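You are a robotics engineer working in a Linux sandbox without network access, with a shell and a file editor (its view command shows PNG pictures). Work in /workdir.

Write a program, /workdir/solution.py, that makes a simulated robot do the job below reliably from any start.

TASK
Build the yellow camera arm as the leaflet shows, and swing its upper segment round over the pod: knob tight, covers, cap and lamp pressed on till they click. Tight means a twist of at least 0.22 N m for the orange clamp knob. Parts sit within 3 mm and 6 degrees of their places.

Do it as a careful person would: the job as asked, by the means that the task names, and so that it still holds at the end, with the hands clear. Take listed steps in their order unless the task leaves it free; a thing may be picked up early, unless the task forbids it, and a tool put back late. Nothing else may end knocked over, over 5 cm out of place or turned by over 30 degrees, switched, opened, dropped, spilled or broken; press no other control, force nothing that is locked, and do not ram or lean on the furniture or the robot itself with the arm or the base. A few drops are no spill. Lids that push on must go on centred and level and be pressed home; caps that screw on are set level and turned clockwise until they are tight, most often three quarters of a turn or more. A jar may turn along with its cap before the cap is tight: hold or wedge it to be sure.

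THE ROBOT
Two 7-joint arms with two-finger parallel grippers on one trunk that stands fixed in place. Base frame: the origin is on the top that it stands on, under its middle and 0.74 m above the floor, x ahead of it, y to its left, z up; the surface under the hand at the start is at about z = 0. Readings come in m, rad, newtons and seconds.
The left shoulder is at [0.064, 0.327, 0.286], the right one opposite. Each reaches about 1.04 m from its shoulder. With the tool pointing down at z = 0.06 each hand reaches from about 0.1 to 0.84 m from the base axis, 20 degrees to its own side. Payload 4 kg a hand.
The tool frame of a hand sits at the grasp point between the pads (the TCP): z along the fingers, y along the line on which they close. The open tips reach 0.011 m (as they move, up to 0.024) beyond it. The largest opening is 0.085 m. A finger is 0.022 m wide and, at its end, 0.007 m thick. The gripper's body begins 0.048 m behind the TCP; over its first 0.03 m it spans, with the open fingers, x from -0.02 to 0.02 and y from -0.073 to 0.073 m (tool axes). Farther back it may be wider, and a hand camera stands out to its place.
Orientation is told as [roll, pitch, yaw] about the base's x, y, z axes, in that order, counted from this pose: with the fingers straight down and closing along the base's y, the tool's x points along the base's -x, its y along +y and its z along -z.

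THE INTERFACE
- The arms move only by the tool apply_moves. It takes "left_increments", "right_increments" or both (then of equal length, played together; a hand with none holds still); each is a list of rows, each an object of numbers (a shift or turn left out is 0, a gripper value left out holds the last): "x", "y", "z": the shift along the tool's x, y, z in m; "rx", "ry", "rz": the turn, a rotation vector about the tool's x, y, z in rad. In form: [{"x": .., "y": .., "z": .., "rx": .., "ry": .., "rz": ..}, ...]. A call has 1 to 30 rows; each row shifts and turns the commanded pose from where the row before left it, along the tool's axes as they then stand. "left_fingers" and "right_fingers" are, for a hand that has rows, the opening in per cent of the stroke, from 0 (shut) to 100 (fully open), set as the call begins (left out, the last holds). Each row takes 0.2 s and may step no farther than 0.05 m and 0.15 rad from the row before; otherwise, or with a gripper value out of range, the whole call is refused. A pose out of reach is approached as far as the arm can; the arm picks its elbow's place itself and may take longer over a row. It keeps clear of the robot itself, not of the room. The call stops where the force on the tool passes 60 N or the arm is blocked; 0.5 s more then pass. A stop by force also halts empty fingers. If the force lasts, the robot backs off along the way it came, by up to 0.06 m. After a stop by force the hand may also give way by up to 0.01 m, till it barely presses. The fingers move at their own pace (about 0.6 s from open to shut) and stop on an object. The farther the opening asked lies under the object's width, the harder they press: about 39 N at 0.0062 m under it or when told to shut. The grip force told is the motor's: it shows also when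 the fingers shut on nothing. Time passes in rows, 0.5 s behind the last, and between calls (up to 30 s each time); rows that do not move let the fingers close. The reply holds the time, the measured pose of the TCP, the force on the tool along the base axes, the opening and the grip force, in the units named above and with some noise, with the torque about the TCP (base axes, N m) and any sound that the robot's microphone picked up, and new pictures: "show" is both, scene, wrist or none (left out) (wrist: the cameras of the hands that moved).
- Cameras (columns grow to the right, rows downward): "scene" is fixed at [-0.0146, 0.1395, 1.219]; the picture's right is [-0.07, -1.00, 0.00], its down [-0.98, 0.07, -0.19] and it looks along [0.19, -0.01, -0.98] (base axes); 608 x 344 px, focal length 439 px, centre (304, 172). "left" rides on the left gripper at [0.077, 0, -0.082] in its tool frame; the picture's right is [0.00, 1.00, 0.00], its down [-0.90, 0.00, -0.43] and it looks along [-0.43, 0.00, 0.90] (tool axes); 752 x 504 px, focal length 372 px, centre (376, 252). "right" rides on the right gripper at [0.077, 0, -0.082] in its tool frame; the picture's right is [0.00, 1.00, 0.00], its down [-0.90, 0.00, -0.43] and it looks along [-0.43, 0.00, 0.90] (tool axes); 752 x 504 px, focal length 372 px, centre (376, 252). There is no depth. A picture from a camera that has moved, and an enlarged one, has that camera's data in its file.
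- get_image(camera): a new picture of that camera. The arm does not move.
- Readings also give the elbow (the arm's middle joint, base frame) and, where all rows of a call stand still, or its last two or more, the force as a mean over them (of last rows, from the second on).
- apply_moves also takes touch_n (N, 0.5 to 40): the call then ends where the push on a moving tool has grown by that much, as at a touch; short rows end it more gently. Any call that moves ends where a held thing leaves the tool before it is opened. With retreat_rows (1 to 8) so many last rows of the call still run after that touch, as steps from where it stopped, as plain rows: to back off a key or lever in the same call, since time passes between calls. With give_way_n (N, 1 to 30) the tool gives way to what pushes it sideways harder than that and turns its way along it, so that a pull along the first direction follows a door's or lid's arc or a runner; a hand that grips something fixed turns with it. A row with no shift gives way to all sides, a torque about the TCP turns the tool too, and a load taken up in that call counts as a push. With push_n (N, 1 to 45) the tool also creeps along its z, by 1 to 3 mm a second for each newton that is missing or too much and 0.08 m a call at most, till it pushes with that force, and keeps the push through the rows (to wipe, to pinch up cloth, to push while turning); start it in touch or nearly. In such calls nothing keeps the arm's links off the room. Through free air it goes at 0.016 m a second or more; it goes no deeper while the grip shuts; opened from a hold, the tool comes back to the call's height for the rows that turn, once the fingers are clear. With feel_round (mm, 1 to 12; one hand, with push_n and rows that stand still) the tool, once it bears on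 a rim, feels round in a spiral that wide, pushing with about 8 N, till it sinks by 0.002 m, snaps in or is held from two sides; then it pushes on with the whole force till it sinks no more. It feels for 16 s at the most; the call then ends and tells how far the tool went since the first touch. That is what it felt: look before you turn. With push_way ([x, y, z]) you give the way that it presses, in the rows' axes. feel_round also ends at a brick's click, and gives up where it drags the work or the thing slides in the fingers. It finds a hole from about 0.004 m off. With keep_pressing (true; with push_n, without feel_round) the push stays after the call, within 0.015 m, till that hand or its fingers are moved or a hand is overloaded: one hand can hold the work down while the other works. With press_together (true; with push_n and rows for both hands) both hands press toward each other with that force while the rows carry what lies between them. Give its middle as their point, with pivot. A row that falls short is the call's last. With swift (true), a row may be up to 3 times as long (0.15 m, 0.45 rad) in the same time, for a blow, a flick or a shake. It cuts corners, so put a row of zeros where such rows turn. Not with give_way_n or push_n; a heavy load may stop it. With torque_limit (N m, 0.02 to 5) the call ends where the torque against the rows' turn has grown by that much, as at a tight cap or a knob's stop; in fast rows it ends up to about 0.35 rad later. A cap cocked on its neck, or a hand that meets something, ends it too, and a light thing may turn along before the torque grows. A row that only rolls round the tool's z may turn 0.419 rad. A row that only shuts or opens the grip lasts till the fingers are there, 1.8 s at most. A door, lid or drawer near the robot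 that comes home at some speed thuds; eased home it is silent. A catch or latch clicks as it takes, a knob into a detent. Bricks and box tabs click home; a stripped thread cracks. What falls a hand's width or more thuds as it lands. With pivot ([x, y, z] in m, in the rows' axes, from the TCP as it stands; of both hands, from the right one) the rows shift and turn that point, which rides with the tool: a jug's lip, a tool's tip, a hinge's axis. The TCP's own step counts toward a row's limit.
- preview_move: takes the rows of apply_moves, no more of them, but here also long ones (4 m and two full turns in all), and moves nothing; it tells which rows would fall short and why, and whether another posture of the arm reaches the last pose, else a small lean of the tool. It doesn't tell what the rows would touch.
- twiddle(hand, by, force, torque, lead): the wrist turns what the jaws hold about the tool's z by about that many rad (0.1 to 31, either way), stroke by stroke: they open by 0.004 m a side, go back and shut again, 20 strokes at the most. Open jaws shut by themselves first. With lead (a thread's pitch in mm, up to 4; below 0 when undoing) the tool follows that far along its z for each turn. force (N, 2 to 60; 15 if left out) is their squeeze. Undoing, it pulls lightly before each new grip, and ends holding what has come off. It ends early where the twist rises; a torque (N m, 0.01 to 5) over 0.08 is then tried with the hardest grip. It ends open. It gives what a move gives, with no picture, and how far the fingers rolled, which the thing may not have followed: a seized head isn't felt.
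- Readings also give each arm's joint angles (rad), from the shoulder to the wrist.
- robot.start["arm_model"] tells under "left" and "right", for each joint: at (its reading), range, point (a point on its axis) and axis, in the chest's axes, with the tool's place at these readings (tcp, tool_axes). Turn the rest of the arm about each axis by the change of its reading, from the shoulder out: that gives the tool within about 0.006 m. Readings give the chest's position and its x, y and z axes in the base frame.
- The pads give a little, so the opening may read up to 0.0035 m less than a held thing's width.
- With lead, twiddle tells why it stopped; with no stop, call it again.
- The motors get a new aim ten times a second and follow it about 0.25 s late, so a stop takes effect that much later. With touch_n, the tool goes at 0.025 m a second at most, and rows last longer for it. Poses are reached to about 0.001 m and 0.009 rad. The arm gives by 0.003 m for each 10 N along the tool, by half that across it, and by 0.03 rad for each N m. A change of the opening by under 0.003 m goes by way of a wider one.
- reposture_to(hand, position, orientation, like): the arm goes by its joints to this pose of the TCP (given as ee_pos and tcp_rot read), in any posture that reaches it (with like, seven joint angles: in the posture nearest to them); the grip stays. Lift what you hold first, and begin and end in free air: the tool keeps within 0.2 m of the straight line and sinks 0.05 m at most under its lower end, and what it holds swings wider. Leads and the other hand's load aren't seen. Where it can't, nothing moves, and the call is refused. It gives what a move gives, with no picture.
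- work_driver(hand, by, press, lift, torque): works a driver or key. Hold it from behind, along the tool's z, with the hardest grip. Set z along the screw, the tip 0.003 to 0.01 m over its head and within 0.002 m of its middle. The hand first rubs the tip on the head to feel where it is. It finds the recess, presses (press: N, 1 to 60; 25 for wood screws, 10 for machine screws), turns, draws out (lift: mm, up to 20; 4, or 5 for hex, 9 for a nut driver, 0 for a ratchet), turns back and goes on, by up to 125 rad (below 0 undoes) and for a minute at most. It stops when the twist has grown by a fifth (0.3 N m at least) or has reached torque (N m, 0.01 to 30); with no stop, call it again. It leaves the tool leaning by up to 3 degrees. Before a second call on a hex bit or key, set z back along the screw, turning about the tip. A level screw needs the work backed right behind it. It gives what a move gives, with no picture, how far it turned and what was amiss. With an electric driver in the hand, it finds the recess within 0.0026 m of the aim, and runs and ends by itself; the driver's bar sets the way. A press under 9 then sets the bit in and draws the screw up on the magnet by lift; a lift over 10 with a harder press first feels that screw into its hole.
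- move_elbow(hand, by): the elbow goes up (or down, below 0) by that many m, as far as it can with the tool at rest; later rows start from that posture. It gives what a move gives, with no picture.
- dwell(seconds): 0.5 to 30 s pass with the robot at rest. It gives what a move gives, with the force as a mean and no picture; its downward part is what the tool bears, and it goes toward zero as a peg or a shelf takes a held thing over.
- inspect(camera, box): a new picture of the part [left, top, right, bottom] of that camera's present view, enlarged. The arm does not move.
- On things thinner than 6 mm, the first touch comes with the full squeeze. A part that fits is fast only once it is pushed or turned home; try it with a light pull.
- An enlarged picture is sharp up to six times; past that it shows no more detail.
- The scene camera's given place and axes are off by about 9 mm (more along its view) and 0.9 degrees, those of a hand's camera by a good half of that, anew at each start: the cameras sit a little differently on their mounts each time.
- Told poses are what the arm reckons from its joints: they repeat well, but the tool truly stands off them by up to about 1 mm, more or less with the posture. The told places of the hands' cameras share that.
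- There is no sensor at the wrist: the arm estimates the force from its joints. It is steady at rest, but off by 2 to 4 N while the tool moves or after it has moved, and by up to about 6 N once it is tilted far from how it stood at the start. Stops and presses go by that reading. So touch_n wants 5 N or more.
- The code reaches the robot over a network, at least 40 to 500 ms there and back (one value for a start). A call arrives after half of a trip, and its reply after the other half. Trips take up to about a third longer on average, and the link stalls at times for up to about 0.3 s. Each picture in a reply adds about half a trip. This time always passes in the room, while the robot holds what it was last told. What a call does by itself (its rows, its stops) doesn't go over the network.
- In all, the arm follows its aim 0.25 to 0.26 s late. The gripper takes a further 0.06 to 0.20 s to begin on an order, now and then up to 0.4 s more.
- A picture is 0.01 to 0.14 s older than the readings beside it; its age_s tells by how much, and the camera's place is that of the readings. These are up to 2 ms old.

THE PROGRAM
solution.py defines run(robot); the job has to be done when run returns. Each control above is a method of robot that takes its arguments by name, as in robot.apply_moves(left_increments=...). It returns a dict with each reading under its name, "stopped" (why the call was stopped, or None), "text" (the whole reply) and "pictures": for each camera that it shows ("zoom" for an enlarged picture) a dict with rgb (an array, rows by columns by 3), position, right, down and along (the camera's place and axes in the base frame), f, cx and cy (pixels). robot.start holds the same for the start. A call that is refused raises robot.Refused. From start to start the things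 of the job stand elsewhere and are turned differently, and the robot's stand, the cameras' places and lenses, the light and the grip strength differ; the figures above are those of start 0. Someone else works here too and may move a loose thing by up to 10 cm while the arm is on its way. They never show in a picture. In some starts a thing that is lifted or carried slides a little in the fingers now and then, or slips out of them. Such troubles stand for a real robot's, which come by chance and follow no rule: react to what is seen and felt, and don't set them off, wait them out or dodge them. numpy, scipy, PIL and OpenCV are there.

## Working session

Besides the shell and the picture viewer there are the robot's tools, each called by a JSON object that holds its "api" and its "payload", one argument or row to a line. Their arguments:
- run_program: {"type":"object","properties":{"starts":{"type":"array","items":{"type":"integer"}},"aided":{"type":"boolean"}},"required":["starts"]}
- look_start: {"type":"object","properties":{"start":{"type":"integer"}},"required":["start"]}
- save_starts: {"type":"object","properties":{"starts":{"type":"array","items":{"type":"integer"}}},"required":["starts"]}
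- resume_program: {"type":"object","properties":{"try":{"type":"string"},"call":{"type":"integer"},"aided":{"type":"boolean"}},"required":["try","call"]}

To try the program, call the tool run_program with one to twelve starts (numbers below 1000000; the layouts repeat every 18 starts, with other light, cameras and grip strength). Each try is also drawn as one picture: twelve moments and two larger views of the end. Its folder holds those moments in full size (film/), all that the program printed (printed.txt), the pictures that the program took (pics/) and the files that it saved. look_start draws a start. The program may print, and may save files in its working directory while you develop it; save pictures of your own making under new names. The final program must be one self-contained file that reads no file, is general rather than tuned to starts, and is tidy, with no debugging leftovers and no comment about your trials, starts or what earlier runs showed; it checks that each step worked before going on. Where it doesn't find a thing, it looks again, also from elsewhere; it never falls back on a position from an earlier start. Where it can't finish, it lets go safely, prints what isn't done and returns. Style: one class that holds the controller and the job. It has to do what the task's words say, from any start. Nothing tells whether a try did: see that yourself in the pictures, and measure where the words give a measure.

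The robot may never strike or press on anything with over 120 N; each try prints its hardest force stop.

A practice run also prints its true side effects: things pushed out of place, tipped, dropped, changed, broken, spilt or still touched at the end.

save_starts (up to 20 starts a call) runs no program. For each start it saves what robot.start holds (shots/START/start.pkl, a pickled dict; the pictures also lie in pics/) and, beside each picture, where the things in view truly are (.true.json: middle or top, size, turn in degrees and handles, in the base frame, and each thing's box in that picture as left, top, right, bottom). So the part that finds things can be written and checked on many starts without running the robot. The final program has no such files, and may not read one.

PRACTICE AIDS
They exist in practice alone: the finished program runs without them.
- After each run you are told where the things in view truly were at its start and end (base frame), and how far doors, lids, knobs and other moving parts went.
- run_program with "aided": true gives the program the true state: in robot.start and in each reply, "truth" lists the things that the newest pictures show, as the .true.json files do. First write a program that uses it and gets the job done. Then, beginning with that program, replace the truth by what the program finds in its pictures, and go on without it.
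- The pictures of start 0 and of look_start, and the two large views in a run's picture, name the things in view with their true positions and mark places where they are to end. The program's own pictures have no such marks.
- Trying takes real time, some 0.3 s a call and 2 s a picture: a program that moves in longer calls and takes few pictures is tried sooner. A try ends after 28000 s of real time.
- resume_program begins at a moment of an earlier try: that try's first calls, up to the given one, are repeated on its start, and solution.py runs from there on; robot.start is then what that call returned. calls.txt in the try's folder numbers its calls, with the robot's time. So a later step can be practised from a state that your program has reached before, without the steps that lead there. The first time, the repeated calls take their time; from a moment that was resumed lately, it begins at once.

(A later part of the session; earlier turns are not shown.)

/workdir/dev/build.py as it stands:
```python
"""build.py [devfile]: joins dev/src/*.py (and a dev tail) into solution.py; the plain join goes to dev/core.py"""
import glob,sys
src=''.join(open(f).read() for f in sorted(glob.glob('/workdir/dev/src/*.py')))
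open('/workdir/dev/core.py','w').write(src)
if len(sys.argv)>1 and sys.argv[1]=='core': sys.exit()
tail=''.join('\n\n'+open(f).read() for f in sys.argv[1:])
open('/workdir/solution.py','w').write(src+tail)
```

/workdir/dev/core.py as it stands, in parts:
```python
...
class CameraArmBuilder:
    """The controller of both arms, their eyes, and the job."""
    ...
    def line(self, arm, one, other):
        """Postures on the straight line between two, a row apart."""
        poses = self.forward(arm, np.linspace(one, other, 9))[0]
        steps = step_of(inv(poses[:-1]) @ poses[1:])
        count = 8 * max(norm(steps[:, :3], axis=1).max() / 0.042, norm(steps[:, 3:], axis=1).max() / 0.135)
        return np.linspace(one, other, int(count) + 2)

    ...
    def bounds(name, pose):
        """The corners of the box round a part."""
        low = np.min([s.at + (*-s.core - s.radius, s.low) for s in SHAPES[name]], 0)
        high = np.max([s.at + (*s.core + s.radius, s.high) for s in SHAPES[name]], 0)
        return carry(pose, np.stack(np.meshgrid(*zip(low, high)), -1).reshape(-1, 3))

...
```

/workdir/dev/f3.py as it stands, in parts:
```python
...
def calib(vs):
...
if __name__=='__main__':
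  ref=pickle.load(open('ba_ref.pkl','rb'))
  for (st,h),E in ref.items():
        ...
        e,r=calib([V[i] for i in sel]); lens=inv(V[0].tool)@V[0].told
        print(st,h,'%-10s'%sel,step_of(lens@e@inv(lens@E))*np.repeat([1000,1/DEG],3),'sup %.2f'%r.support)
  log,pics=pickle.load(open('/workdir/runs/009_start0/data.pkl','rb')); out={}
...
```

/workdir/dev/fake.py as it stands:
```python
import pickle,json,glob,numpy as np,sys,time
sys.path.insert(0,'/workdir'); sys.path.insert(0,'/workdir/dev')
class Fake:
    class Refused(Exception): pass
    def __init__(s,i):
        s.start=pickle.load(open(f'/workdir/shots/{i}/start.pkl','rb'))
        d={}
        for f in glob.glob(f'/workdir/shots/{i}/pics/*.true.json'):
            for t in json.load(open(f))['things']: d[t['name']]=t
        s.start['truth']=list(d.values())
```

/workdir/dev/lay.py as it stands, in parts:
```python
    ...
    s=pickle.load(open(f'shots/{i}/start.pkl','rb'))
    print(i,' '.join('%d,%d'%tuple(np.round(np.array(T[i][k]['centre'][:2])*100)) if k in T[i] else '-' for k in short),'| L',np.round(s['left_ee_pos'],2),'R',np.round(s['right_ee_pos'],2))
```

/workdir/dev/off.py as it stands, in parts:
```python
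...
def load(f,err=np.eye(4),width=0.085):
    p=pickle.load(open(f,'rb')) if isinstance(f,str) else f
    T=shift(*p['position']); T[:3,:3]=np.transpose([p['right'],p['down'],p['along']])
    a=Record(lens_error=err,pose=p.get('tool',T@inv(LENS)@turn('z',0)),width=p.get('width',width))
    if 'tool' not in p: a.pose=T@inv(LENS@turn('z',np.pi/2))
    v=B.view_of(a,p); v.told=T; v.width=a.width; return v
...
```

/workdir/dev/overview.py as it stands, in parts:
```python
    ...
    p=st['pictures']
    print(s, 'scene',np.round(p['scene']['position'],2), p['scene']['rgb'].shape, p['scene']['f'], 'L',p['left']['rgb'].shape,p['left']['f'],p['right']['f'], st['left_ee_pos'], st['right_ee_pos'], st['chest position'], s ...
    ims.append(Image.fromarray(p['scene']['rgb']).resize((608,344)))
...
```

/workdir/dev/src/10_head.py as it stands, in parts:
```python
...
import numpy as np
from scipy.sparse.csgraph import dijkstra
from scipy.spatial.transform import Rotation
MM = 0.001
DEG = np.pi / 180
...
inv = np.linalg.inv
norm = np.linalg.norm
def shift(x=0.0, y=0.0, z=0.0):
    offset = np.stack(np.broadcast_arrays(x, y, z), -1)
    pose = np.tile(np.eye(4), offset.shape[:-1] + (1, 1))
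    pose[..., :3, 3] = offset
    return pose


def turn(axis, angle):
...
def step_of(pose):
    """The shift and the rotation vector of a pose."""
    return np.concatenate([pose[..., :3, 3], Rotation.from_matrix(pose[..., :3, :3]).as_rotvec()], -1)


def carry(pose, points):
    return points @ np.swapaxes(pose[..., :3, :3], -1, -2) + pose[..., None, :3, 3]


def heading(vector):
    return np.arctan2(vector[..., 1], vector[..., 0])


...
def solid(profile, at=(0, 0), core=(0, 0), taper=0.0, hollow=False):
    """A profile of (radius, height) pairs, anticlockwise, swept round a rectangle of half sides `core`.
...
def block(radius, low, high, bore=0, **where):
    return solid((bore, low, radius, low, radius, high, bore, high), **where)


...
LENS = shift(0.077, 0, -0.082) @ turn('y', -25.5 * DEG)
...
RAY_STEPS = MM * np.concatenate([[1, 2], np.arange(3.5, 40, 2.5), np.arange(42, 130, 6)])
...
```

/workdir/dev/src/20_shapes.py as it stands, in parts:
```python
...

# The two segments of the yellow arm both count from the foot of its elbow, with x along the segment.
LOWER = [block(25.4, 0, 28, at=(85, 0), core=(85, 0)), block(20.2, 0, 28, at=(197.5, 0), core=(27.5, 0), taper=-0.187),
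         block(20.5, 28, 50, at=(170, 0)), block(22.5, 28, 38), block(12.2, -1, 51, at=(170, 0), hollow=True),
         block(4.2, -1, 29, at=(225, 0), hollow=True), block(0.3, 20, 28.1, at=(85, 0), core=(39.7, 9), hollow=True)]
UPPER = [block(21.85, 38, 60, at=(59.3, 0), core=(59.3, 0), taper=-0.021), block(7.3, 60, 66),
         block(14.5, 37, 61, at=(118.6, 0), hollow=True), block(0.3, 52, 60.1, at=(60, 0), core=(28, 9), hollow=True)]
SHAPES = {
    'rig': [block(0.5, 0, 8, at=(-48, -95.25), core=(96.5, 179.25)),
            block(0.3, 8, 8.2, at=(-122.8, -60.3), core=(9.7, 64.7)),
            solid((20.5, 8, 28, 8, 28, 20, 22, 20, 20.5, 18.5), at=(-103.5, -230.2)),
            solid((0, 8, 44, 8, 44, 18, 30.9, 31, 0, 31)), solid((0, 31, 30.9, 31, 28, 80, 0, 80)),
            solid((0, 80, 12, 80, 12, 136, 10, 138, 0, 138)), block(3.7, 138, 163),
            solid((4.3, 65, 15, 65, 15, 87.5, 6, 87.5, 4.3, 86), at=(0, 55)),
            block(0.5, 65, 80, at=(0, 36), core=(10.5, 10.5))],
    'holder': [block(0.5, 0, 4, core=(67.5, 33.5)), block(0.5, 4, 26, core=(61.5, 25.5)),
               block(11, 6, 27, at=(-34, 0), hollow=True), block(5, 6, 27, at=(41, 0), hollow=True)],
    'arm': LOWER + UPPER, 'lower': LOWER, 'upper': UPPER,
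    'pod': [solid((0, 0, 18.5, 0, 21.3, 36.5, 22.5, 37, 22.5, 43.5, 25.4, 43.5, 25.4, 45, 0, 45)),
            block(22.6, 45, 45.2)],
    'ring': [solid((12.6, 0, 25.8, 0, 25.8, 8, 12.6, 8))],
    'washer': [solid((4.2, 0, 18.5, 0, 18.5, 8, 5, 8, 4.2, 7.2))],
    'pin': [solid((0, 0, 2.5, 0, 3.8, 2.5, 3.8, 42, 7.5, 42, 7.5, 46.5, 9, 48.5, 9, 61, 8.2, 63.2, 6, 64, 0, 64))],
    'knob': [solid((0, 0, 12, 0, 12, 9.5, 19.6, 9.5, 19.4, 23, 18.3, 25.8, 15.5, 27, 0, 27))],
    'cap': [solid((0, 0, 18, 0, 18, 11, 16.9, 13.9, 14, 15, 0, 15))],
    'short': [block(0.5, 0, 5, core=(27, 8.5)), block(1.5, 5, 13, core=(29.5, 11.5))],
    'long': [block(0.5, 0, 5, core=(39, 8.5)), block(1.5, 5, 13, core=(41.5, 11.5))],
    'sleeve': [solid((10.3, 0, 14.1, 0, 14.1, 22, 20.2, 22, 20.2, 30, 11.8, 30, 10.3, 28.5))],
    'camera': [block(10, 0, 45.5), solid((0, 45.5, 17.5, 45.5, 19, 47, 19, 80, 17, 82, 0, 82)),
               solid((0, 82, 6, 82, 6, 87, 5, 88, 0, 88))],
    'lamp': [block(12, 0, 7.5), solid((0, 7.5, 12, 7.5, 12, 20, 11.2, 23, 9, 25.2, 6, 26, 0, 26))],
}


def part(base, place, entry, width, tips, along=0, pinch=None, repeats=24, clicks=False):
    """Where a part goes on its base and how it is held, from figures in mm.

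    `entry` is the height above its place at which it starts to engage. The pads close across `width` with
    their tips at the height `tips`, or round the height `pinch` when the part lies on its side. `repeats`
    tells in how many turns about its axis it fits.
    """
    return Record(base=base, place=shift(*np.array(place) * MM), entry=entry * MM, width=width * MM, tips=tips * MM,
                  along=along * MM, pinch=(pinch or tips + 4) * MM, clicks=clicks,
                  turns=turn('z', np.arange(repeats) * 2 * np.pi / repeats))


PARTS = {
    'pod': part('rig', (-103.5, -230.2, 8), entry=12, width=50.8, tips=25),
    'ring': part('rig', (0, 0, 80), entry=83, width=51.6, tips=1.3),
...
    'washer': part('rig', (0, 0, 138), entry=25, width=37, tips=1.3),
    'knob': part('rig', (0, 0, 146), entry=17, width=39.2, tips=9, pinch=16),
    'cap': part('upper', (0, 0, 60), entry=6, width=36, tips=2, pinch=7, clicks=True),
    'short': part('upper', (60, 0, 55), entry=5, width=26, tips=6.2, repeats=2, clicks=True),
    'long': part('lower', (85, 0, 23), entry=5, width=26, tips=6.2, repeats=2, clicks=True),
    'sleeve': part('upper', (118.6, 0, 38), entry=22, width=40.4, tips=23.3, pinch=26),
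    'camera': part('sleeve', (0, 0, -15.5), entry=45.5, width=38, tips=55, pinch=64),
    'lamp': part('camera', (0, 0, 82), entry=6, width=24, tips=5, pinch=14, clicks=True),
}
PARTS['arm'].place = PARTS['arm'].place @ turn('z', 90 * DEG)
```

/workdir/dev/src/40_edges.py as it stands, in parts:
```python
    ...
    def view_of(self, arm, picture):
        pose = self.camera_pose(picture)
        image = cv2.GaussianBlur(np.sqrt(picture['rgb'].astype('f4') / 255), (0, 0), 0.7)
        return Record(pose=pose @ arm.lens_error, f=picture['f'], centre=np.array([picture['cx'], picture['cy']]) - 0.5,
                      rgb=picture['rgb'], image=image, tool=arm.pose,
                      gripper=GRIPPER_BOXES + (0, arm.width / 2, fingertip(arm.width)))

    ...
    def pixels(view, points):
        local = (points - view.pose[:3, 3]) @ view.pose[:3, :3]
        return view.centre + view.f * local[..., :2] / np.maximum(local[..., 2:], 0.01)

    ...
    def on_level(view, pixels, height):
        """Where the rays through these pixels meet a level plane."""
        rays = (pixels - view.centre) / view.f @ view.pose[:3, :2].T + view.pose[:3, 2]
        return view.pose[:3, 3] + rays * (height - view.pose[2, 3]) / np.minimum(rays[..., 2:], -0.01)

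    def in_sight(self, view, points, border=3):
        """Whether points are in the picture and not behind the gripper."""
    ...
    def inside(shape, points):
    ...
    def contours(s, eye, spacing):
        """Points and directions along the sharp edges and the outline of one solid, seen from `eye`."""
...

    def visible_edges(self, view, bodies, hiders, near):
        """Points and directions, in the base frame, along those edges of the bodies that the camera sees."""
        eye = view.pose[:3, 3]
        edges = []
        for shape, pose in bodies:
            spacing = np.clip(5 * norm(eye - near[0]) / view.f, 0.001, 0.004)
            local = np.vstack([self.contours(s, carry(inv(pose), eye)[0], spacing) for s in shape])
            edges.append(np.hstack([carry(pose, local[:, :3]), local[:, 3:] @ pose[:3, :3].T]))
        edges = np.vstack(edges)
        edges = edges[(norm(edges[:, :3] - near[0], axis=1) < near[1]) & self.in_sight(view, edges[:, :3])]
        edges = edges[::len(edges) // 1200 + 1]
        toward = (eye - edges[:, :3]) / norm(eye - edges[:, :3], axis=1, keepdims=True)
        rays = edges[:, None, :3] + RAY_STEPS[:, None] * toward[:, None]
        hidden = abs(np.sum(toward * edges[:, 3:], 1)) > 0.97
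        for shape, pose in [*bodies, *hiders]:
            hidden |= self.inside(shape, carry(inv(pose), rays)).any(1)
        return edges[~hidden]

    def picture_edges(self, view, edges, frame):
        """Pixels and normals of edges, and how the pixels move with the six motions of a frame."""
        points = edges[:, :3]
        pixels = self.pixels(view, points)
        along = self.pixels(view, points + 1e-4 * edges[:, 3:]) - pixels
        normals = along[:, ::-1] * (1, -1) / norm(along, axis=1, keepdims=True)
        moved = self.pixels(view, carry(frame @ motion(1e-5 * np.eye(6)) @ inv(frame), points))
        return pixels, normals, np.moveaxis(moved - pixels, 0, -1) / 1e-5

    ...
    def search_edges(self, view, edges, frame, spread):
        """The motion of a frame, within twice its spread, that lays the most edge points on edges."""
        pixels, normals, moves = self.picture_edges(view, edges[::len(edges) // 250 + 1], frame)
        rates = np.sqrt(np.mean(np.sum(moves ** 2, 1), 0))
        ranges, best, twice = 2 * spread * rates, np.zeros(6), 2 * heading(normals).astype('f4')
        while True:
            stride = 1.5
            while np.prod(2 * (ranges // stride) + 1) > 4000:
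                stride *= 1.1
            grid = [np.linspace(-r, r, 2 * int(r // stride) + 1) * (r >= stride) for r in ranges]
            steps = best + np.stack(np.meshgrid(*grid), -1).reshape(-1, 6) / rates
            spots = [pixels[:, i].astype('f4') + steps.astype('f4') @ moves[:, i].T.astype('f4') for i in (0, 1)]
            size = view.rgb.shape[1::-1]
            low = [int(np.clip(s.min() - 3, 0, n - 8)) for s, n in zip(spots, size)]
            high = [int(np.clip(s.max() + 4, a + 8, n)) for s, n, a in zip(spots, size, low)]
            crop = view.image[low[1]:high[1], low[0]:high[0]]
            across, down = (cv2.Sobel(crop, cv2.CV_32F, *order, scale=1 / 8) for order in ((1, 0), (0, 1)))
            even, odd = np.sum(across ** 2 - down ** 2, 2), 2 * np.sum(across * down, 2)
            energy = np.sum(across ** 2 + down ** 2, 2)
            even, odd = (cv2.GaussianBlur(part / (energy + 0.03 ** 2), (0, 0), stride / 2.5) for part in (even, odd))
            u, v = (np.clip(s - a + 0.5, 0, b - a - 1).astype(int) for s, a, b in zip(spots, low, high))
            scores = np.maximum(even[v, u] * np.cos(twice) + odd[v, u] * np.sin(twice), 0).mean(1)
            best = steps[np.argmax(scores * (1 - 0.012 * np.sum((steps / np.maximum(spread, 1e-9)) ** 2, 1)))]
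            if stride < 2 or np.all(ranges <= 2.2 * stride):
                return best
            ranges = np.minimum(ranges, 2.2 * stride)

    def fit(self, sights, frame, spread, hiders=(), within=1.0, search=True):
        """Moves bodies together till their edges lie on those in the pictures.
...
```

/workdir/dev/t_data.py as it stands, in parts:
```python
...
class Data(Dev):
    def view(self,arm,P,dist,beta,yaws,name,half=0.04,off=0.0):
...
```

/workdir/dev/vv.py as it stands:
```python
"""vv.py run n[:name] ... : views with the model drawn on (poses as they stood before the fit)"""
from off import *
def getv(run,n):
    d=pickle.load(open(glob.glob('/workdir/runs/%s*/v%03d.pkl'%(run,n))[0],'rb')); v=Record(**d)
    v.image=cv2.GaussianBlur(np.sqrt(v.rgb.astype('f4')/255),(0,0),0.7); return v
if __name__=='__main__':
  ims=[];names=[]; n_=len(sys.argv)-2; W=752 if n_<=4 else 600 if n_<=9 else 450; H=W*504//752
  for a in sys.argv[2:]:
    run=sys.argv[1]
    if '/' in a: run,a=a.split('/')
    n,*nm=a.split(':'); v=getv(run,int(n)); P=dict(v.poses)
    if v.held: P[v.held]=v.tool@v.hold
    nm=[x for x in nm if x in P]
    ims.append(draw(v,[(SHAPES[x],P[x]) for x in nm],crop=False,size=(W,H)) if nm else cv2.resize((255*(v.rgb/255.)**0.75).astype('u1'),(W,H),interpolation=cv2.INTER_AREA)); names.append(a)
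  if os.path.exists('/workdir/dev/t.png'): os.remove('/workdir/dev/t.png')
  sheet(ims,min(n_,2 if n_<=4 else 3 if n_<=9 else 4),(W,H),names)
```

View /workdir/dev/t.png

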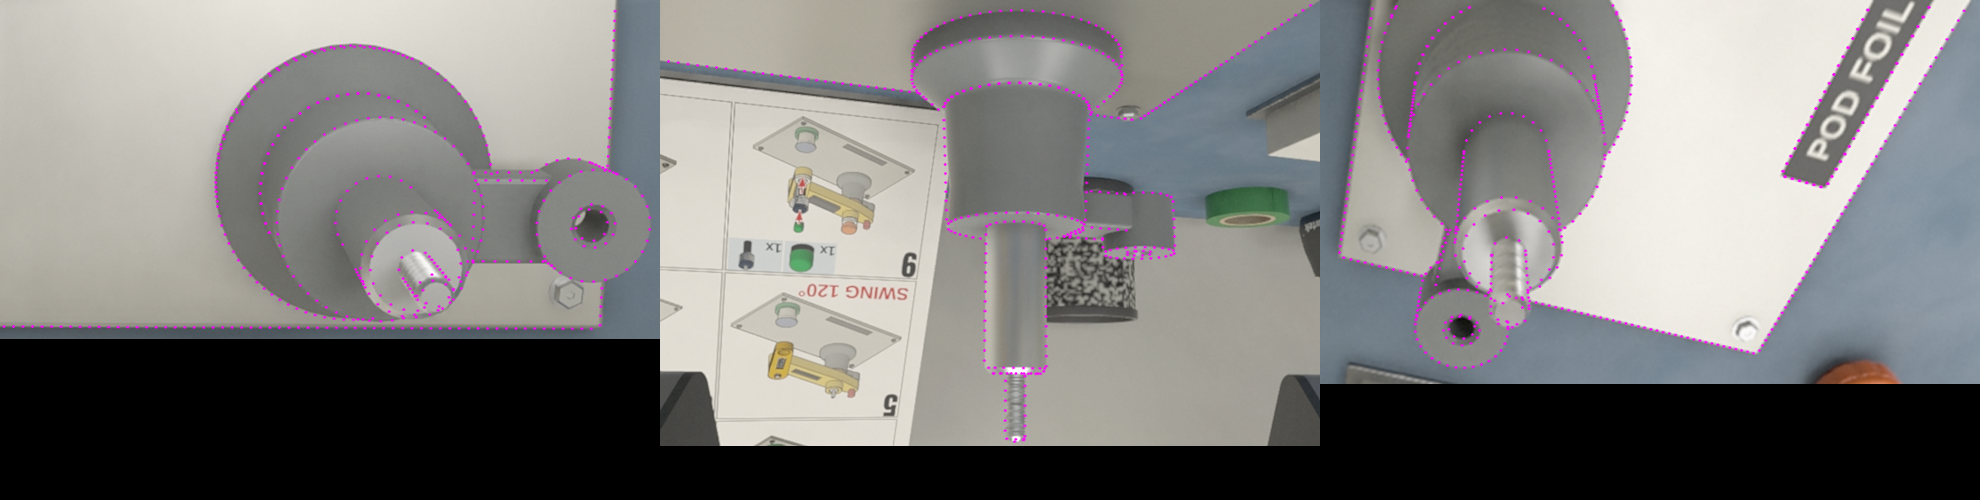

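```bash
cd /workdir/dev && python3 - <<'E'
p='src/20_shapes.py'; s=open(p).read()
a=s.index('# The two segments'); b=s.index('\n\ndef part(')
s=s[:a]+'''# The two segments of the yellow arm both count from the foot of its elbow, with x along the segment.
LOWER = [block(25.6, 0, 27.8, at=(85, 0), core=(85, 0)), block(20.3, 0, 27.8, at=(197.5, 0), core=(27.5, 0), taper=-0.19),
         block(20.6, 27.8, 49.6, at=(170, 0)), block(22.5, 27.8, 37), block(12.2, -1, 51, at=(170, 0), hollow=True),
         block(4.3, -1, 29, at=(225, 0), hollow=True), block(0.3, 20.5, 28, at=(85, 0), core=(39.7, 9.1), hollow=True)]
UPPER = [block(21.9, 37, 58.2, at=(59, 0), core=(59, 0), taper=-0.019), block(7.35, 58.2, 64),
         block(14.5, 36, 59, at=(118, 0), hollow=True), block(0.3, 51, 58.4, at=(60, 0), core=(27.9, 9.1), hollow=True)]
SHAPES = {
    'rig': [block(0.5, 0, 8, at=(-47.5, -95), core=(96, 178.2)), block(0.3, 8, 8.2, at=(-122, -60), core=(9.4, 64.5)),
            solid((20.5, 8, 28, 8, 28, 20, 22, 20, 20.5, 18.5), at=(-102.2, -229)),
            solid((0, 8, 43.8, 8, 43.8, 18, 30.2, 30.5, 0, 30.5)), solid((0, 30.5, 30.2, 30.5, 27.8, 80, 0, 80)),
            solid((0, 80, 12, 80, 12, 135.6, 10.1, 137.5, 0, 137.5)),
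            solid((0, 137.5, 3.8, 137.5, 3.8, 161.8, 2.8, 162.8, 0, 162.8)),
            solid((4.3, 64.5, 15, 64.5, 15, 87.3, 5.8, 87.3, 4.3, 85.8), at=(0, 55)),
            block(0.5, 65, 80, at=(0, 36), core=(10.5, 10.5))],
    'holder': [block(0.5, 0, 4, core=(67.5, 33.5)), block(0.5, 4, 26, core=(61.5, 25.5)),
               block(11, 6, 27, at=(-34, 0), hollow=True), block(5, 6, 27, at=(41, 0), hollow=True)],
    'arm': LOWER + UPPER, 'lower': LOWER, 'upper': UPPER,
    'pod': [solid((0, 0, 18.4, 0, 21.2, 36.5, 23.2, 37, 23.2, 43.2, 25.4, 43.2, 25.4, 44.6, 0, 44.6)),
            block(22.7, 44.6, 44.8)],
    'ring': [solid((12.6, 0, 25.85, 0, 25.85, 7.7, 13.5, 7.7, 12.6, 6.8))],
    'washer': [solid((4.4, 0, 19.85, 0, 19.85, 7.7, 5.3, 7.7, 4.4, 6.8))],
    'pin': [solid((0, 0, 2.5, 0, 3.8, 2.5, 3.8, 42, 7.5, 42, 7.5, 46.5, 9, 48.5, 9, 61, 8.2, 63.2, 6, 64, 0, 64))],
    'knob': [block(12.1, 0, 10), block(19.85, 10, 19.8),
             solid((0, 19.8, 19.4, 19.8, 19.4, 22.3, 18.85, 24.5, 17.3, 26.2, 15.2, 26.8, 0, 26.8))],
    'cap': [block(18, 0, 7.5), solid((0, 7.5, 18, 7.5, 18, 11, 17.6, 12.7, 16.4, 13.9, 14.8, 14.4, 0, 14.4))],
    'short': [block(0.5, 0, 5.2, core=(26.9, 7.8)), block(1.5, 5.2, 12.3, core=(29, 11.3))],
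    'long': [block(0.5, 0, 5.2, core=(38.9, 7.8)), block(1.5, 5.2, 12.3, core=(41, 11.3))],
    'sleeve': [solid((10.3, 0, 13.9, 0, 13.9, 22, 20.05, 22, 20.05, 29.6, 11.8, 29.6, 10.3, 28.1))],
    'camera': [block(10, 0, 46), solid((0, 46, 17.5, 46, 19.05, 47.5, 19.05, 79.7, 17.1, 81.7, 0, 81.7)),
               solid((0, 81.7, 6.05, 81.7, 6.05, 86.7, 5.05, 87.7, 0, 87.7))],
    'lamp': [block(12, 0, 7.5), solid((0, 7.5, 12, 7.5, 12, 20, 11.3, 23, 9.3, 25.1, 6.6, 25.9, 0, 25.9))],
}
'''+s[b:]
a=s.index('PARTS = {')
s=s[:a]+'''PARTS = {
    'pod': part('rig', (-102.2, -229, 8), entry=12, width=50, tips=25),
    'ring': part('rig', (0, 0, 80), entry=83, width=50, tips=1.3),
    'arm': part('rig', (0, -170, 88), entry=75, width=50.8, tips=6, along=110, repeats=1),
    'pin': part('lower', (225, 0, -14), entry=42, width=18, tips=45, pinch=58),
    'washer': part('rig', (0, 0, 138), entry=25, width=37, tips=1.3),
    'knob': part('rig', (0, 0, 146), entry=17, width=39, tips=9, pinch=16),
    'cap': part('upper', (0, 0, 58.2), entry=6, width=36, tips=2, pinch=7, clicks=True),
    'short': part('upper', (60, 0, 53), entry=5, width=26, tips=6.6, repeats=2, clicks=True),
    'long': part('lower', (85, 0, 22.7), entry=5, width=26, tips=6.6, repeats=2, clicks=True),
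    'sleeve': part('upper', (118, 0, 36.2), entry=22, width=39, tips=23.3, pinch=26),
    'camera': part('sleeve', (0, 0, -16.2), entry=46, width=38, tips=55, pinch=64),
    'lamp': part('camera', (0, 0, 81.7), entry=6, width=24, tips=5, pinch=14, clicks=True),
}
PARTS['arm'].place = PARTS['arm'].place @ turn('z', 90 * DEG)
'''
open(p,'w').write(s)

p='src/40_edges.py'; s=open(p).read()
a=s.index('    def visible_edges'); b=s.index('    def picture_edges')
s=s[:a]+'''    def edges_from(self, eye, bodies, spacing, hiders=(), wanted=None):
        """Points and directions, in the base frame, along those edges of the bodies that show from `eye`."""
        edges = []
        for shape, pose in bodies:
            local = np.vstack([self.contours(s, carry(inv(pose), eye)[0], spacing) for s in shape])
            edges.append(np.hstack([carry(pose, local[:, :3]), local[:, 3:] @ pose[:3, :3].T]))
        edges = np.vstack(edges)
        edges = edges[wanted(edges[:, :3])] if wanted else edges
        edges = edges[::len(edges) // 1200 + 1]
        toward = (eye - edges[:, :3]) / norm(eye - edges[:, :3], axis=1, keepdims=True)
        rays = edges[:, None, :3] + RAY_STEPS[:, None] * toward[:, None]
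        hidden = abs(np.sum(toward * edges[:, 3:], 1)) > 0.97
        for shape, pose in [*bodies, *hiders]:
            hidden |= self.inside(shape, carry(inv(pose), rays)).any(1)
        return edges[~hidden]

    def visible_edges(self, view, bodies, hiders, near):
        """The edges that a view shows within a distance of a point, which `near` pairs."""
        eye = view.pose[:3, 3]
        spacing = np.clip(5 * norm(eye - near[0]) / view.f, 0.001, 0.004)
        return self.edges_from(eye, bodies, spacing, hiders,
                               lambda points: (norm(points - near[0], axis=1) < near[1]) & self.in_sight(view, points))

    @staticmethod
    def edge_field(image, blur):
        """A complex number for each pixel: up to 1 on a clear edge, with twice the angle of its normal."""
        across, down = (cv2.Sobel(image, cv2.CV_32F, *order, scale=1 / 8) for order in ((1, 0), (0, 1)))
        parts = np.sum(across ** 2 - down ** 2, 2), 2 * np.sum(across * down, 2)
        energy = np.sum(across ** 2 + down ** 2, 2) + 0.03 ** 2
        even, odd = (cv2.GaussianBlur(part / energy, (0, 0), blur) for part in parts)
        return even + np.complex64(1j) * odd

'''+s[b:]
a=s.index("            crop = view.image"); b=s.index("            best = steps[np.argmax")
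s=s[:a]+'''            field = self.edge_field(view.image[low[1]:high[1], low[0]:high[0]], stride / 2.5)
            u, v = (np.clip(s - a + 0.5, 0, b - a - 1).astype(int) for s, a, b in zip(spots, low, high))
            scores = np.maximum((field[v, u] * expected).real, 0).mean(1)
'''+s[b:]
s=s.replace("ranges, best, twice = 2 * spread * rates, np.zeros(6), 2 * heading(normals).astype('f4')","ranges, best, expected = 2 * spread * rates, np.zeros(6), np.exp(-2j * heading(normals)).astype('c8')")
open(p,'w').write(s)
p='src/10_head.py'; s=open(p).read()
s=s.replace("from scipy.sparse","from scipy.fft import fft2, ifft2, next_fast_len\nfrom scipy.sparse")
open(p,'w').write(s)
open('src/50_finding.py','w').write('''
    # ---- Finding things

    def template(self, name, rest):
        """The edges of a resting thing from above, at the level where most of them lie."""
        bodies = [(SHAPES[name], rest)]
        middle = self.bounds(name, rest).mean(0) * (1, 1, 0)
        edges = self.edges_from(middle + (0, 0, 0.3), bodies, 0.0015)
        near = np.exp(-((edges[:, 2] - edges[:, 2:3]) / 0.007) ** 2)
        best = np.argmax(near.sum(1) * (0.02 + edges[:, 2]) ** 0.3)
        reach = norm((edges[:, :3] - middle)[:, :2], axis=1).max()
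        alike = len(SHAPES[name]) < 4 and abs(rest[2, 2]) > 0.99 and not SHAPES[name][0].core.any()
        return Record(points=(edges[:, :3] - middle) @ (1, 1j, 0), level=edges[best, 2], rest=shift(*-middle) @ rest,
                      values=-near[best] / near[best].sum() * np.exp(2j * heading(edges[:, 3:])),
                      cell=np.clip(reach / 28, 0.0014, 0.006), yaws=np.linspace(0, 2 * np.pi, 1 if alike else 64, endpoint=False))

    def candidates(self, view, name, rest, count=3):
        """The poses in which the template of a resting thing suits a view best."""
        template = self.template(name, rest)
        cell, eye = template.cell, view.pose[:3, 3]
        frame = self.on_level(view, np.array([(0, 0), (0, 1), (1, 0), (1, 1)]) * view.rgb.shape[1::-1], template.level)
        low, high = np.clip([frame.min(0), frame.max(0)], eye - 1.3 * eye[2], eye + 1.3 * eye[2])
        size = [next_fast_len(int(span / cell)) for span in (high - low)[:2]]
        points = shift(*np.meshgrid(low[0] + cell * np.arange(size[0]), low[1] + cell * np.arange(size[1])), template.level)[..., :3, 3]
        sharp = cv2.GaussianBlur(view.image, (0, 0), max(0.3, 0.4 * cell * view.f / (eye[2] - template.level)))
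        flat = cv2.remap(sharp, self.pixels(view, points).astype('f4'), None, cv2.INTER_LINEAR)
        field = fft2(self.edge_field(flat, 0.8) * self.in_sight(view, points.reshape(-1, 3), 6).reshape(size[::-1]))
        scores = []
        for yaw in template.yaws:
            spots, mask = template.points * np.exp(1j * yaw) / cell, np.zeros(size[::-1], 'c8')
            np.add.at(mask, (np.round(spots.imag).astype(int) % size[1], np.round(spots.real).astype(int) % size[0]),
                      template.values * np.exp(2j * yaw))
            scores.append(ifft2(field * fft2(mask).conj()).real)
        scores, found = np.array(scores), []
        for _ in range(count):
            k, v, u = np.unravel_index(scores.argmax(), scores.shape)
            found.append((scores[k, v, u], shift(*points[v, u, :2]) @ turn('z', template.yaws[k]) @ template.rest))
            scores[np.cos(template.yaws - template.yaws[k]) > 0.5, max(v - 6, 0):v + 7, max(u - 6, 0):u + 7] = 0
        return found
''')
E
python3 build.py core; cat > d1.py <<'E'
from off import *
ims=[]
for i in range(18):
    F=Fake(i); b=CameraArmBuilder(F); out=[]; t0=time.time()
    V=[b.view_of(a,F.start['pictures'][a.side]) for a in b.arms]; s=b.view_of(b.arms[0],F.start['pictures']['scene']); s.gripper=(); V.append(s)
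    for v in V:
        best=None
        for sc,T in b.candidates(v,'rig',np.eye(4),2):
            fr=T@shift(-0.047,-0.095); r=b.fit([(v,[(SHAPES['rig'],T)])],fr,[.004,.004,.005,0,0,.03]); r=b.fit([(v,[(SHAPES['rig'],r.move@T)])],r.move@fr,[.002,.002,.004,.005,.005,.01],search=False) if 0 else r
            if best is None or r.support*r.count>best[0]: best=(r.support*r.count,sc,r.support,r.count,r.move@T)
        _,sc,su,n,T=best; out.append('%.2f %.2f %3d (%4.0f %4.0f %4.0f)'%(sc,su,n,*(T[:2,3]*1000),heading(T[:,0])/DEG))
    lf=[t for t in F.start['truth'] if t['name']=='leaflet']
    if lf: L=shift(*lf[0]['centre'])@turn('z',(lf[0]['yaw']+90)*DEG)@shift(-.174,.215); out.append('T (%4.0f %4.0f %4.0f)'%(*(L[:2,3]*1000),lf[0]['yaw']+90))
    print('%2d'%i,' | '.join(out),'%.1fs'%(time.time()-t0))
E
python3 d1.py
```

```text
 0 0.43 0.83 736 ( 441  168   -0) | 0.67 0.83 487 ( 449  169   -0) | 0.66 0.90 504 ( 438  159   -1) | T ( 450  170    0) 0.5s
 1 0.66 0.86 469 ( 446  265   -0) | 0.65 0.85 500 ( 452  274    0) | 0.20 0.25 655 ( 277  946   90) | T ( 451  257    0) 0.4s
 2 0.68 0.84 478 ( 403  123    0) | 0.67 0.90 509 ( 391  118    0) | 0.08 0.24 641 ( 411 -524  123) | T ( 400  120    0) 0.4s
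 3 0.67 0.85 421 ( 459   62   -1) | 0.34 0.80 482 ( 445   64    0) | 0.63 0.85 498 ( 452   78    1) | T ( 446   82    1) 0.4s
 4 0.64 0.85 495 ( 450  120   -0) | 0.61 0.85 512 ( 457  122   -0) | 0.30 0.65 518 ( 653   -3    0) | T ( 452  152   -2) 0.4s
 5 0.31 0.22 505 ( 392   55 -168) | 0.38 0.30 459 ( 388  313    1) | 0.29 0.51 509 ( 609   -1 -116) | T ( 200  320    0) 0.4s
 6 0.42 0.80 663 ( 443  -25   -0) | 0.58 0.88 784 ( 449  -29    0) | 0.68 0.89 504 ( 459  -21    0) | T ( 450  -30    0) 0.4s
 7 0.62 0.81 444 ( 454   67   -0) | 0.67 0.87 508 ( 457   69    0) | 0.37 0.42 502 (  -5   69  -12) | T ( 450   70    0) 0.4s
 8 0.52 0.85 394 ( 441  172    1) | 0.64 0.88 510 ( 461  166   -0) | 0.62 0.87 499 ( 440  182   -0) | T ( 445  186    0) 0.5s
 9 0.30 0.19 784 ( 993 -166 -137) | 0.56 0.89 705 ( 343   17   45) | 0.55 0.85 515 ( 350   47   44) | T ( 339   14   45) 0.5s
10 0.67 0.80 493 ( 439  273    0) | 0.65 0.78 493 ( 449  271    0) | 0.54 0.73 500 ( 447  250   -0) | T ( 439  268    1) 0.5s
11 0.68 0.80 445 ( 448  126   -0) | 0.65 0.80 509 ( 445  128    1) | 0.28 0.39 530 ( 633  213   53) | T ( 450  175   -2) 0.4s
12 0.60 0.87 494 ( 453  167   -0) | 0.67 0.83 485 ( 447  174    0) | 0.33 0.39 499 ( 855  232  -57) | T ( 443  204    0) 0.5s
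13 0.45 0.92 603 ( 335  -61   45) | 0.50 0.88 717 ( 339  -55   45) | 0.43 0.63 528 ( 333  -64   45) | T ( 300  -14   43) 0.7s
14 0.30 0.40 657 ( 482 -422 -179) | 0.32 0.34 576 ( 287 -317  179) | 0.50 0.72 523 ( 343 -128    0) | T ( 348 -147    1) 0.7s
15 0.64 0.83 492 ( 445  271   -0) | 0.57 0.85 853 ( 458  278   -0) | 0.27 0.45 517 ( 457  -70  124) | T ( 443  259    0) 0.4s
16 0.30 0.42 580 ( 466 -379  179) | 0.40 0.83 574 ( 348 -136    0) | 0.36 0.44 503 (  78 -1011  -90) | T ( 352  -95   -1) 0.5s
17 0.71 0.83 439 ( 396  215   -0) | 0.68 0.79 459 ( 402  206   -0) | 0.65 0.89 523 ( 401  222   -0) | T ( 401  202    0) 0.5s
```

```bash
cd /workdir/dev && cat > rigs.py <<'E'
RIGS={0:(450,170,0),1:(450,270,0),2:(400,120,0),3:(450,70,0),4:(450,120,0),5:(200,320,0),6:(450,-30,0),7:(450,70,0),8:(450,170,0),9:(343,17,45),10:(450,270,0),11:(450,120,0),12:(450,170,0),13:(337,-57,45),14:(350,-130,0),15:(450,270,0),16:(350,-130,0),17:(400,220,0)}
E
cat > d2.py <<'E'
from off import *
from rigs import RIGS
im=np.full((900,1500,3),255,'u1')
def px(p): return (int(650-p[1]*1000),int(330-p[0]*1000))
for i in range(18):
    R=shift(RIGS[i][0]*MM,RIGS[i][1]*MM)@turn('z',RIGS[i][2]*DEG)
    for t in Fake(i).start['truth']:
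        p=carry(inv(R),np.array(t['centre']))[0]; n=t['name']
        job=n.split()[-1] in('ring','arm','pin','pod','washer','sleeve','camera','knob','cover','cap','lamp')
        cv2.circle(im,px(p),4,(255,0,0) if job else (0,0,255),-1); cv2.putText(im,n.split()[-1][:3]+str(i),px(p),0,0.33,(0,0,0) if job else (0,0,200))
cv2.rectangle(im,px((-.144,-.274)),px((.049,.084)),(0,150,0))
for x in np.arange(-.5,.31,.1): cv2.line(im,px((x,.7)),px((x,.6)),(0,0,0)); cv2.putText(im,'%.1f'%x,px((x,.64)),0,.4,(0,0,0))
for y in np.arange(-.8,.61,.1): cv2.putText(im,'%.1f'%y,px((.3,y)),0,.4,(0,0,0))
cv2.imwrite('t.png',im[...,::-1])
from f3 import calib
ref=pickle.load(open('ba_ref.pkl','rb'))
for (st,h),E in ref.items():
    V=[load(f) for f in sorted(glob.glob(f'/workdir/runs/010_start{st}/cal_{h}_*_w.pkl'))]; V=[v for v in V if v.width>0.08]
    lens=inv(V[0].tool)@V[0].told
    for sel in([0],[1],[2],[3],[0,1,2],[3,4,5]):
        e,r=calib([V[i] for i in sel]); print(st,h,'%-10s'%sel,step_of(lens@e@inv(lens@E))*np.repeat([1000,1/DEG],3),'sup %.2f'%r.support)
E
rm -f t.png; python3 d2.py
```

```text
18 l [0]        [-0.73 -0.42  0.06  0.09  0.09 -0.03] sup 0.68
18 l [1]        [-0.01 -0.78  0.35 -0.05  0.03  0.08] sup 0.72
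18 l [2]        [-0.05 -0.42  0.38 -0.09 -0.1   0.02] sup 0.70
18 l [3]        [ 0.24  0.09 -0.02 -0.01  0.    0.03] sup 0.68
18 l [0, 1, 2]  [-0.23 -0.55  0.14 -0.13  0.06  0.09] sup 0.58
18 l [3, 4, 5]  [-0.22  0.24  0.34  0.1   0.18  0.07] sup 0.62
18 r [0]        [-0.04  0.09  0.71 -0.07  0.2  -0.13] sup 0.75
18 r [1]        [ 0.74 -0.68  0.55 -0.11  0.2  -0.14] sup 0.72
18 r [2]        [ 0.86  0.53  0.41 -0.13  0.16 -0.19] sup 0.69
18 r [3]        [ 0.19  0.35  0.54 -0.12  0.18 -0.14] sup 0.68
18 r [0, 1, 2]  [-0.06  0.06  0.8  -0.24  0.21 -0.1 ] sup 0.50
18 r [3, 4, 5]  [-0.03  0.24  0.64 -0.14  0.2  -0.04] sup 0.57
36 l [0]        [-0.59  0.67 -0.11  0.02  0.19  0.06] sup 0.63
36 l [1]        [-0.65 -0.09  0.29  0.    0.24  0.14] sup 0.67
36 l [2]        [-0.32 -0.46  0.09 -0.02  0.06  0.14] sup 0.67
36 l [3]        [ 0.37 -0.34 -0.29  0.14  0.19  0.01] sup 0.63
36 l [0, 1, 2]  [-0.88  0.13  0.4   0.28  0.49  0.45] sup 0.36
36 l [3, 4, 5]  [ 0.76 -0.06 -0.77 -0.07  0.42 -0.15] sup 0.30
36 r [0]        [ 0.3   0.28 -0.59  0.    0.07 -0.14] sup 0.73
36 r [1]        [-0.47 -0.11 -0.34 -0.1   0.06 -0.09] sup 0.72
36 r [2]        [-0.05 -0.57 -0.85 -0.12 -0.09 -0.09] sup 0.68
36 r [3]        [ 0.22 -0.4  -0.64 -0.07  0.01 -0.1 ] sup 0.67
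36 r [0, 1, 2]  [-0.31  0.01 -0.33  0.17 -0.15  0.08] sup 0.43
36 r [3, 4, 5]  [ 0.35 -0.19 -1.01 -0.33  0.2   0.11] sup 0.39
```

View /workdir/dev/t.png

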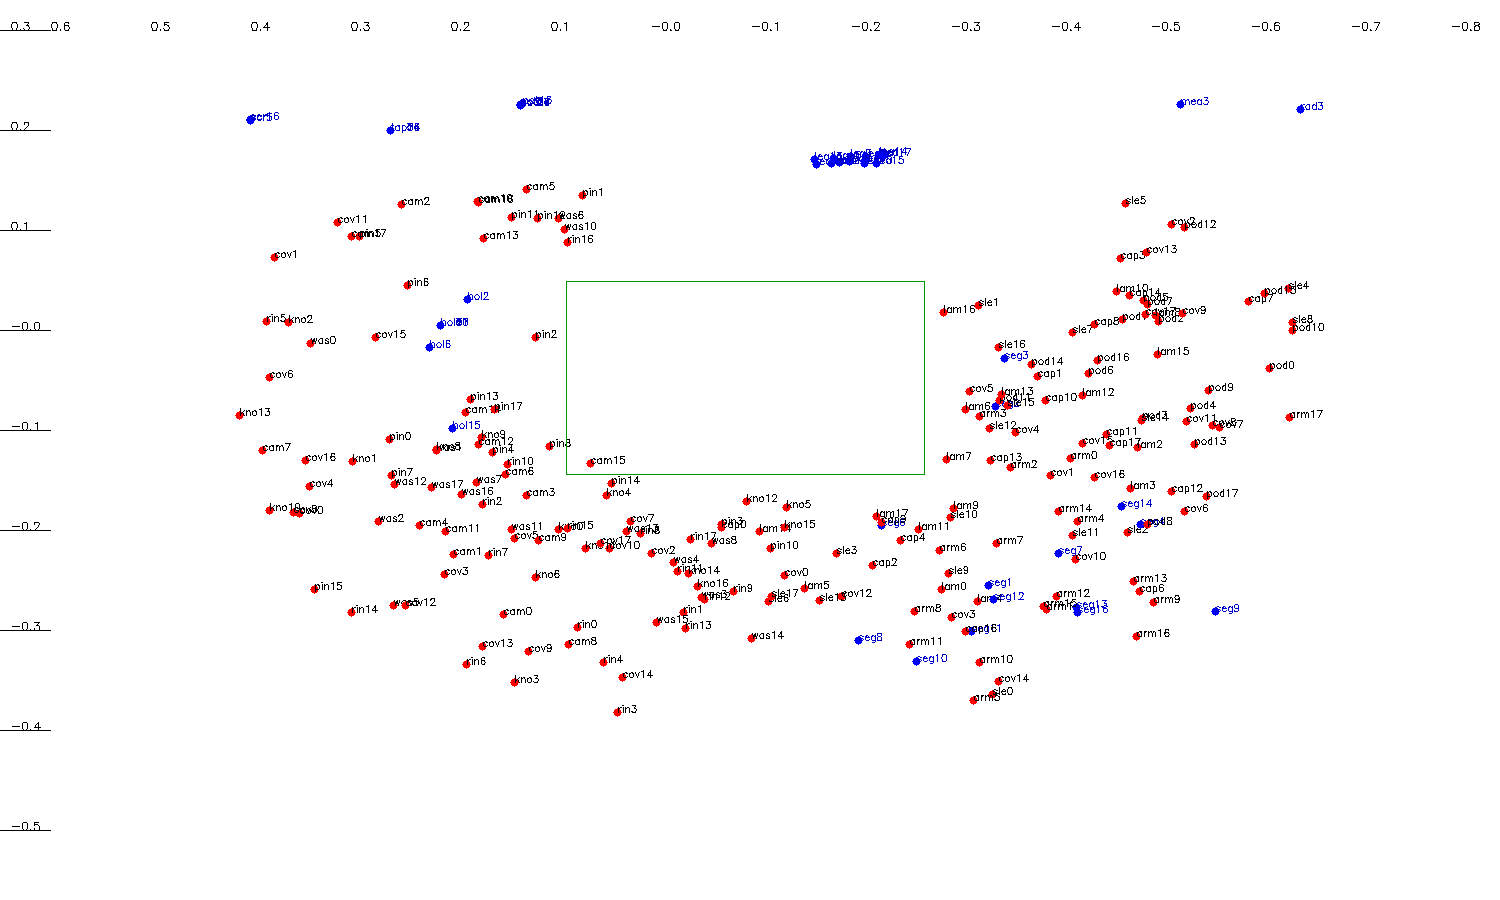

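```bash
cd /workdir/dev && cat > d3.py <<'E'
from off import *
from vv import getv
K=np.repeat([1000,1/DEG],3); N=LENS@turn('z',np.pi/2)
for f in sorted(glob.glob(f'/workdir/runs/010_start36/cal_l_*.pkl'))[:8]:
    v=load(f); print(f[-14:],step_of(inv(v.tool)@v.told@inv(N))*K)
for i in (0,1,5,9):
    b=CameraArmBuilder(Fake(i)); print(i,[step_of(a.lens@inv(N))*K for a in b.arms])
v0=getv('012',3)
for k in range(4,12): v=getv('012',k); print(k,v.side,step_of(inv(v.tool)@v.pose@inv(inv(v0.tool)@v0.pose))*K)
p=Fake(0).start; print(p['left_ee_pos'],p['left_tcp_rot'],{k:v for k,v in p['pictures']['left'].items() if k!='rgb'})
E
python3 d3.py
```

```text
36/cal_l_0.pkl [ 0.51 -0.62  0.47  0.1  -0.05 -0.  ]
/cal_l_0_w.pkl [ 0.5  -0.63  0.46  0.1  -0.05 -0.  ]
36/cal_l_1.pkl [ 0.2   0.51  0.3   0.1   0.08 -0.07]
6/cal_l_10.pkl [ 0.57  0.13  0.14  0.07  0.01 -0.04]
cal_l_10_w.pkl [ 0.57  0.13  0.14  0.07  0.01 -0.04]
/cal_l_1_w.pkl [ 0.2   0.51  0.31  0.1   0.08 -0.07]
36/cal_l_2.pkl [-0.3   0.37  0.69 -0.08  0.06 -0.02]
/cal_l_2_w.pkl [-0.44  0.34  0.68 -0.08  0.06 -0.02]
0 [array([ 0.38, -0.61,  0.38,  0.03,  0.1 ,  0.1 ]), array([ 0.75, -0.34,  0.44, -0.02,  0.03,  0.04])]
1 [array([-0.55, -0.13,  0.16, -0.16,  0.01, -0.01]), array([-0.51, -0.41,  0.4 , -0.14, -0.08, -0.02])]
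5 [array([ 0.55, -0.41,  0.26, -0.  ,  0.08,  0.09]), array([ 0.52, -0.03,  0.62, -0.02,  0.01,  0.08])]
9 [array([-0.39, -0.68,  0.31, -0.  , -0.06,  0.06]), array([-0.26, -0.56,  0.35,  0.01, -0.04,  0.04])]
4 right [ 0.87 -0.37  0.3   0.11  0.02  0.01]
5 right [ 0.92 -0.2   0.04  0.04  0.02 -0.08]
6 right [ 0.53  0.76  0.68 -0.04  0.1  -0.06]
7 right [ 0.51  0.56  0.88 -0.05  0.09 -0.06]
8 right [ 0.69  0.65  0.32 -0.06  0.06 -0.09]
9 right [ 0.7  -0.22  0.4  -0.01 -0.04  0.  ]
10 right [ 0.07 -0.36  0.2  -0.01 -0.   -0.04]
11 right [ 0.22 -0.12  0.11 -0.04 -0.02 -0.05]
[0.4406, 0.3185, 0.3599] [0.0, -0.002, 0.002] {'position': array([0.36, 0.32, 0.44]), 'right': array([-0.,  1., -0.]), 'down': array([0.9 , 0.  , 0.43]), 'along': array([ 0.43, -0.  , -0.9 ]), 'f': 372.5, 'cx': 376.0, 'cy': 252.0, 'age_s': 0.027}
```

```bash
cd /workdir/dev && cat > d4.py <<'E'
from off import *
from f3 import calib
K=np.repeat([1000,1/DEG],3); N=LENS@turn('z',np.pi/2)
for st in (18,36):
  for h in 'lr':
    V=[load(f) for f in sorted(glob.glob(f'/workdir/runs/010_start{st}/cal_{h}_*_w.pkl'))]; V=[v for v in V if v.width>0.08]
    for v in V: v.pose=v.tool@N
    E=np.array([step_of(N@calib([v])[0]@inv(N))*K for v in V]); e,r=calib(V[:4])
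    print(st,h,E.mean(0),'sd',E.std(0),'joint',step_of(N@e@inv(N))*K-E.mean(0),'%.2f'%r.support)
E
python3 d4.py
```

```text
18 l [10.47  2.67 -4.52 -0.22  0.33 -0.04] sd [0.01 0.01 0.02 0.02 0.03 0.02] joint [ 0.02 -0.03 -0.05 -0.07  0.21 -0.07] 0.69
18 r [-5.81  2.05 -0.6   0.38 -0.35 -0.16] sd [0.01 0.01 0.01 0.02 0.03 0.02] joint [-0.02  0.01 -0.    0.05 -0.11  0.04] 0.71
36 l [  0.73   5.46 -12.15  -0.5    0.19   0.25] sd [0.02 0.01 0.02 0.03 0.04 0.02] joint [-0.   -0.03 -0.03 -0.14  0.14 -0.08] 0.65
36 r [ 6.52 -0.3  -0.64  0.24  0.4  -0.15] sd [0.03 0.02 0.05 0.02 0.03 0.02] joint [ 0.04  0.03 -0.03  0.01  0.16  0.04] 0.70
```

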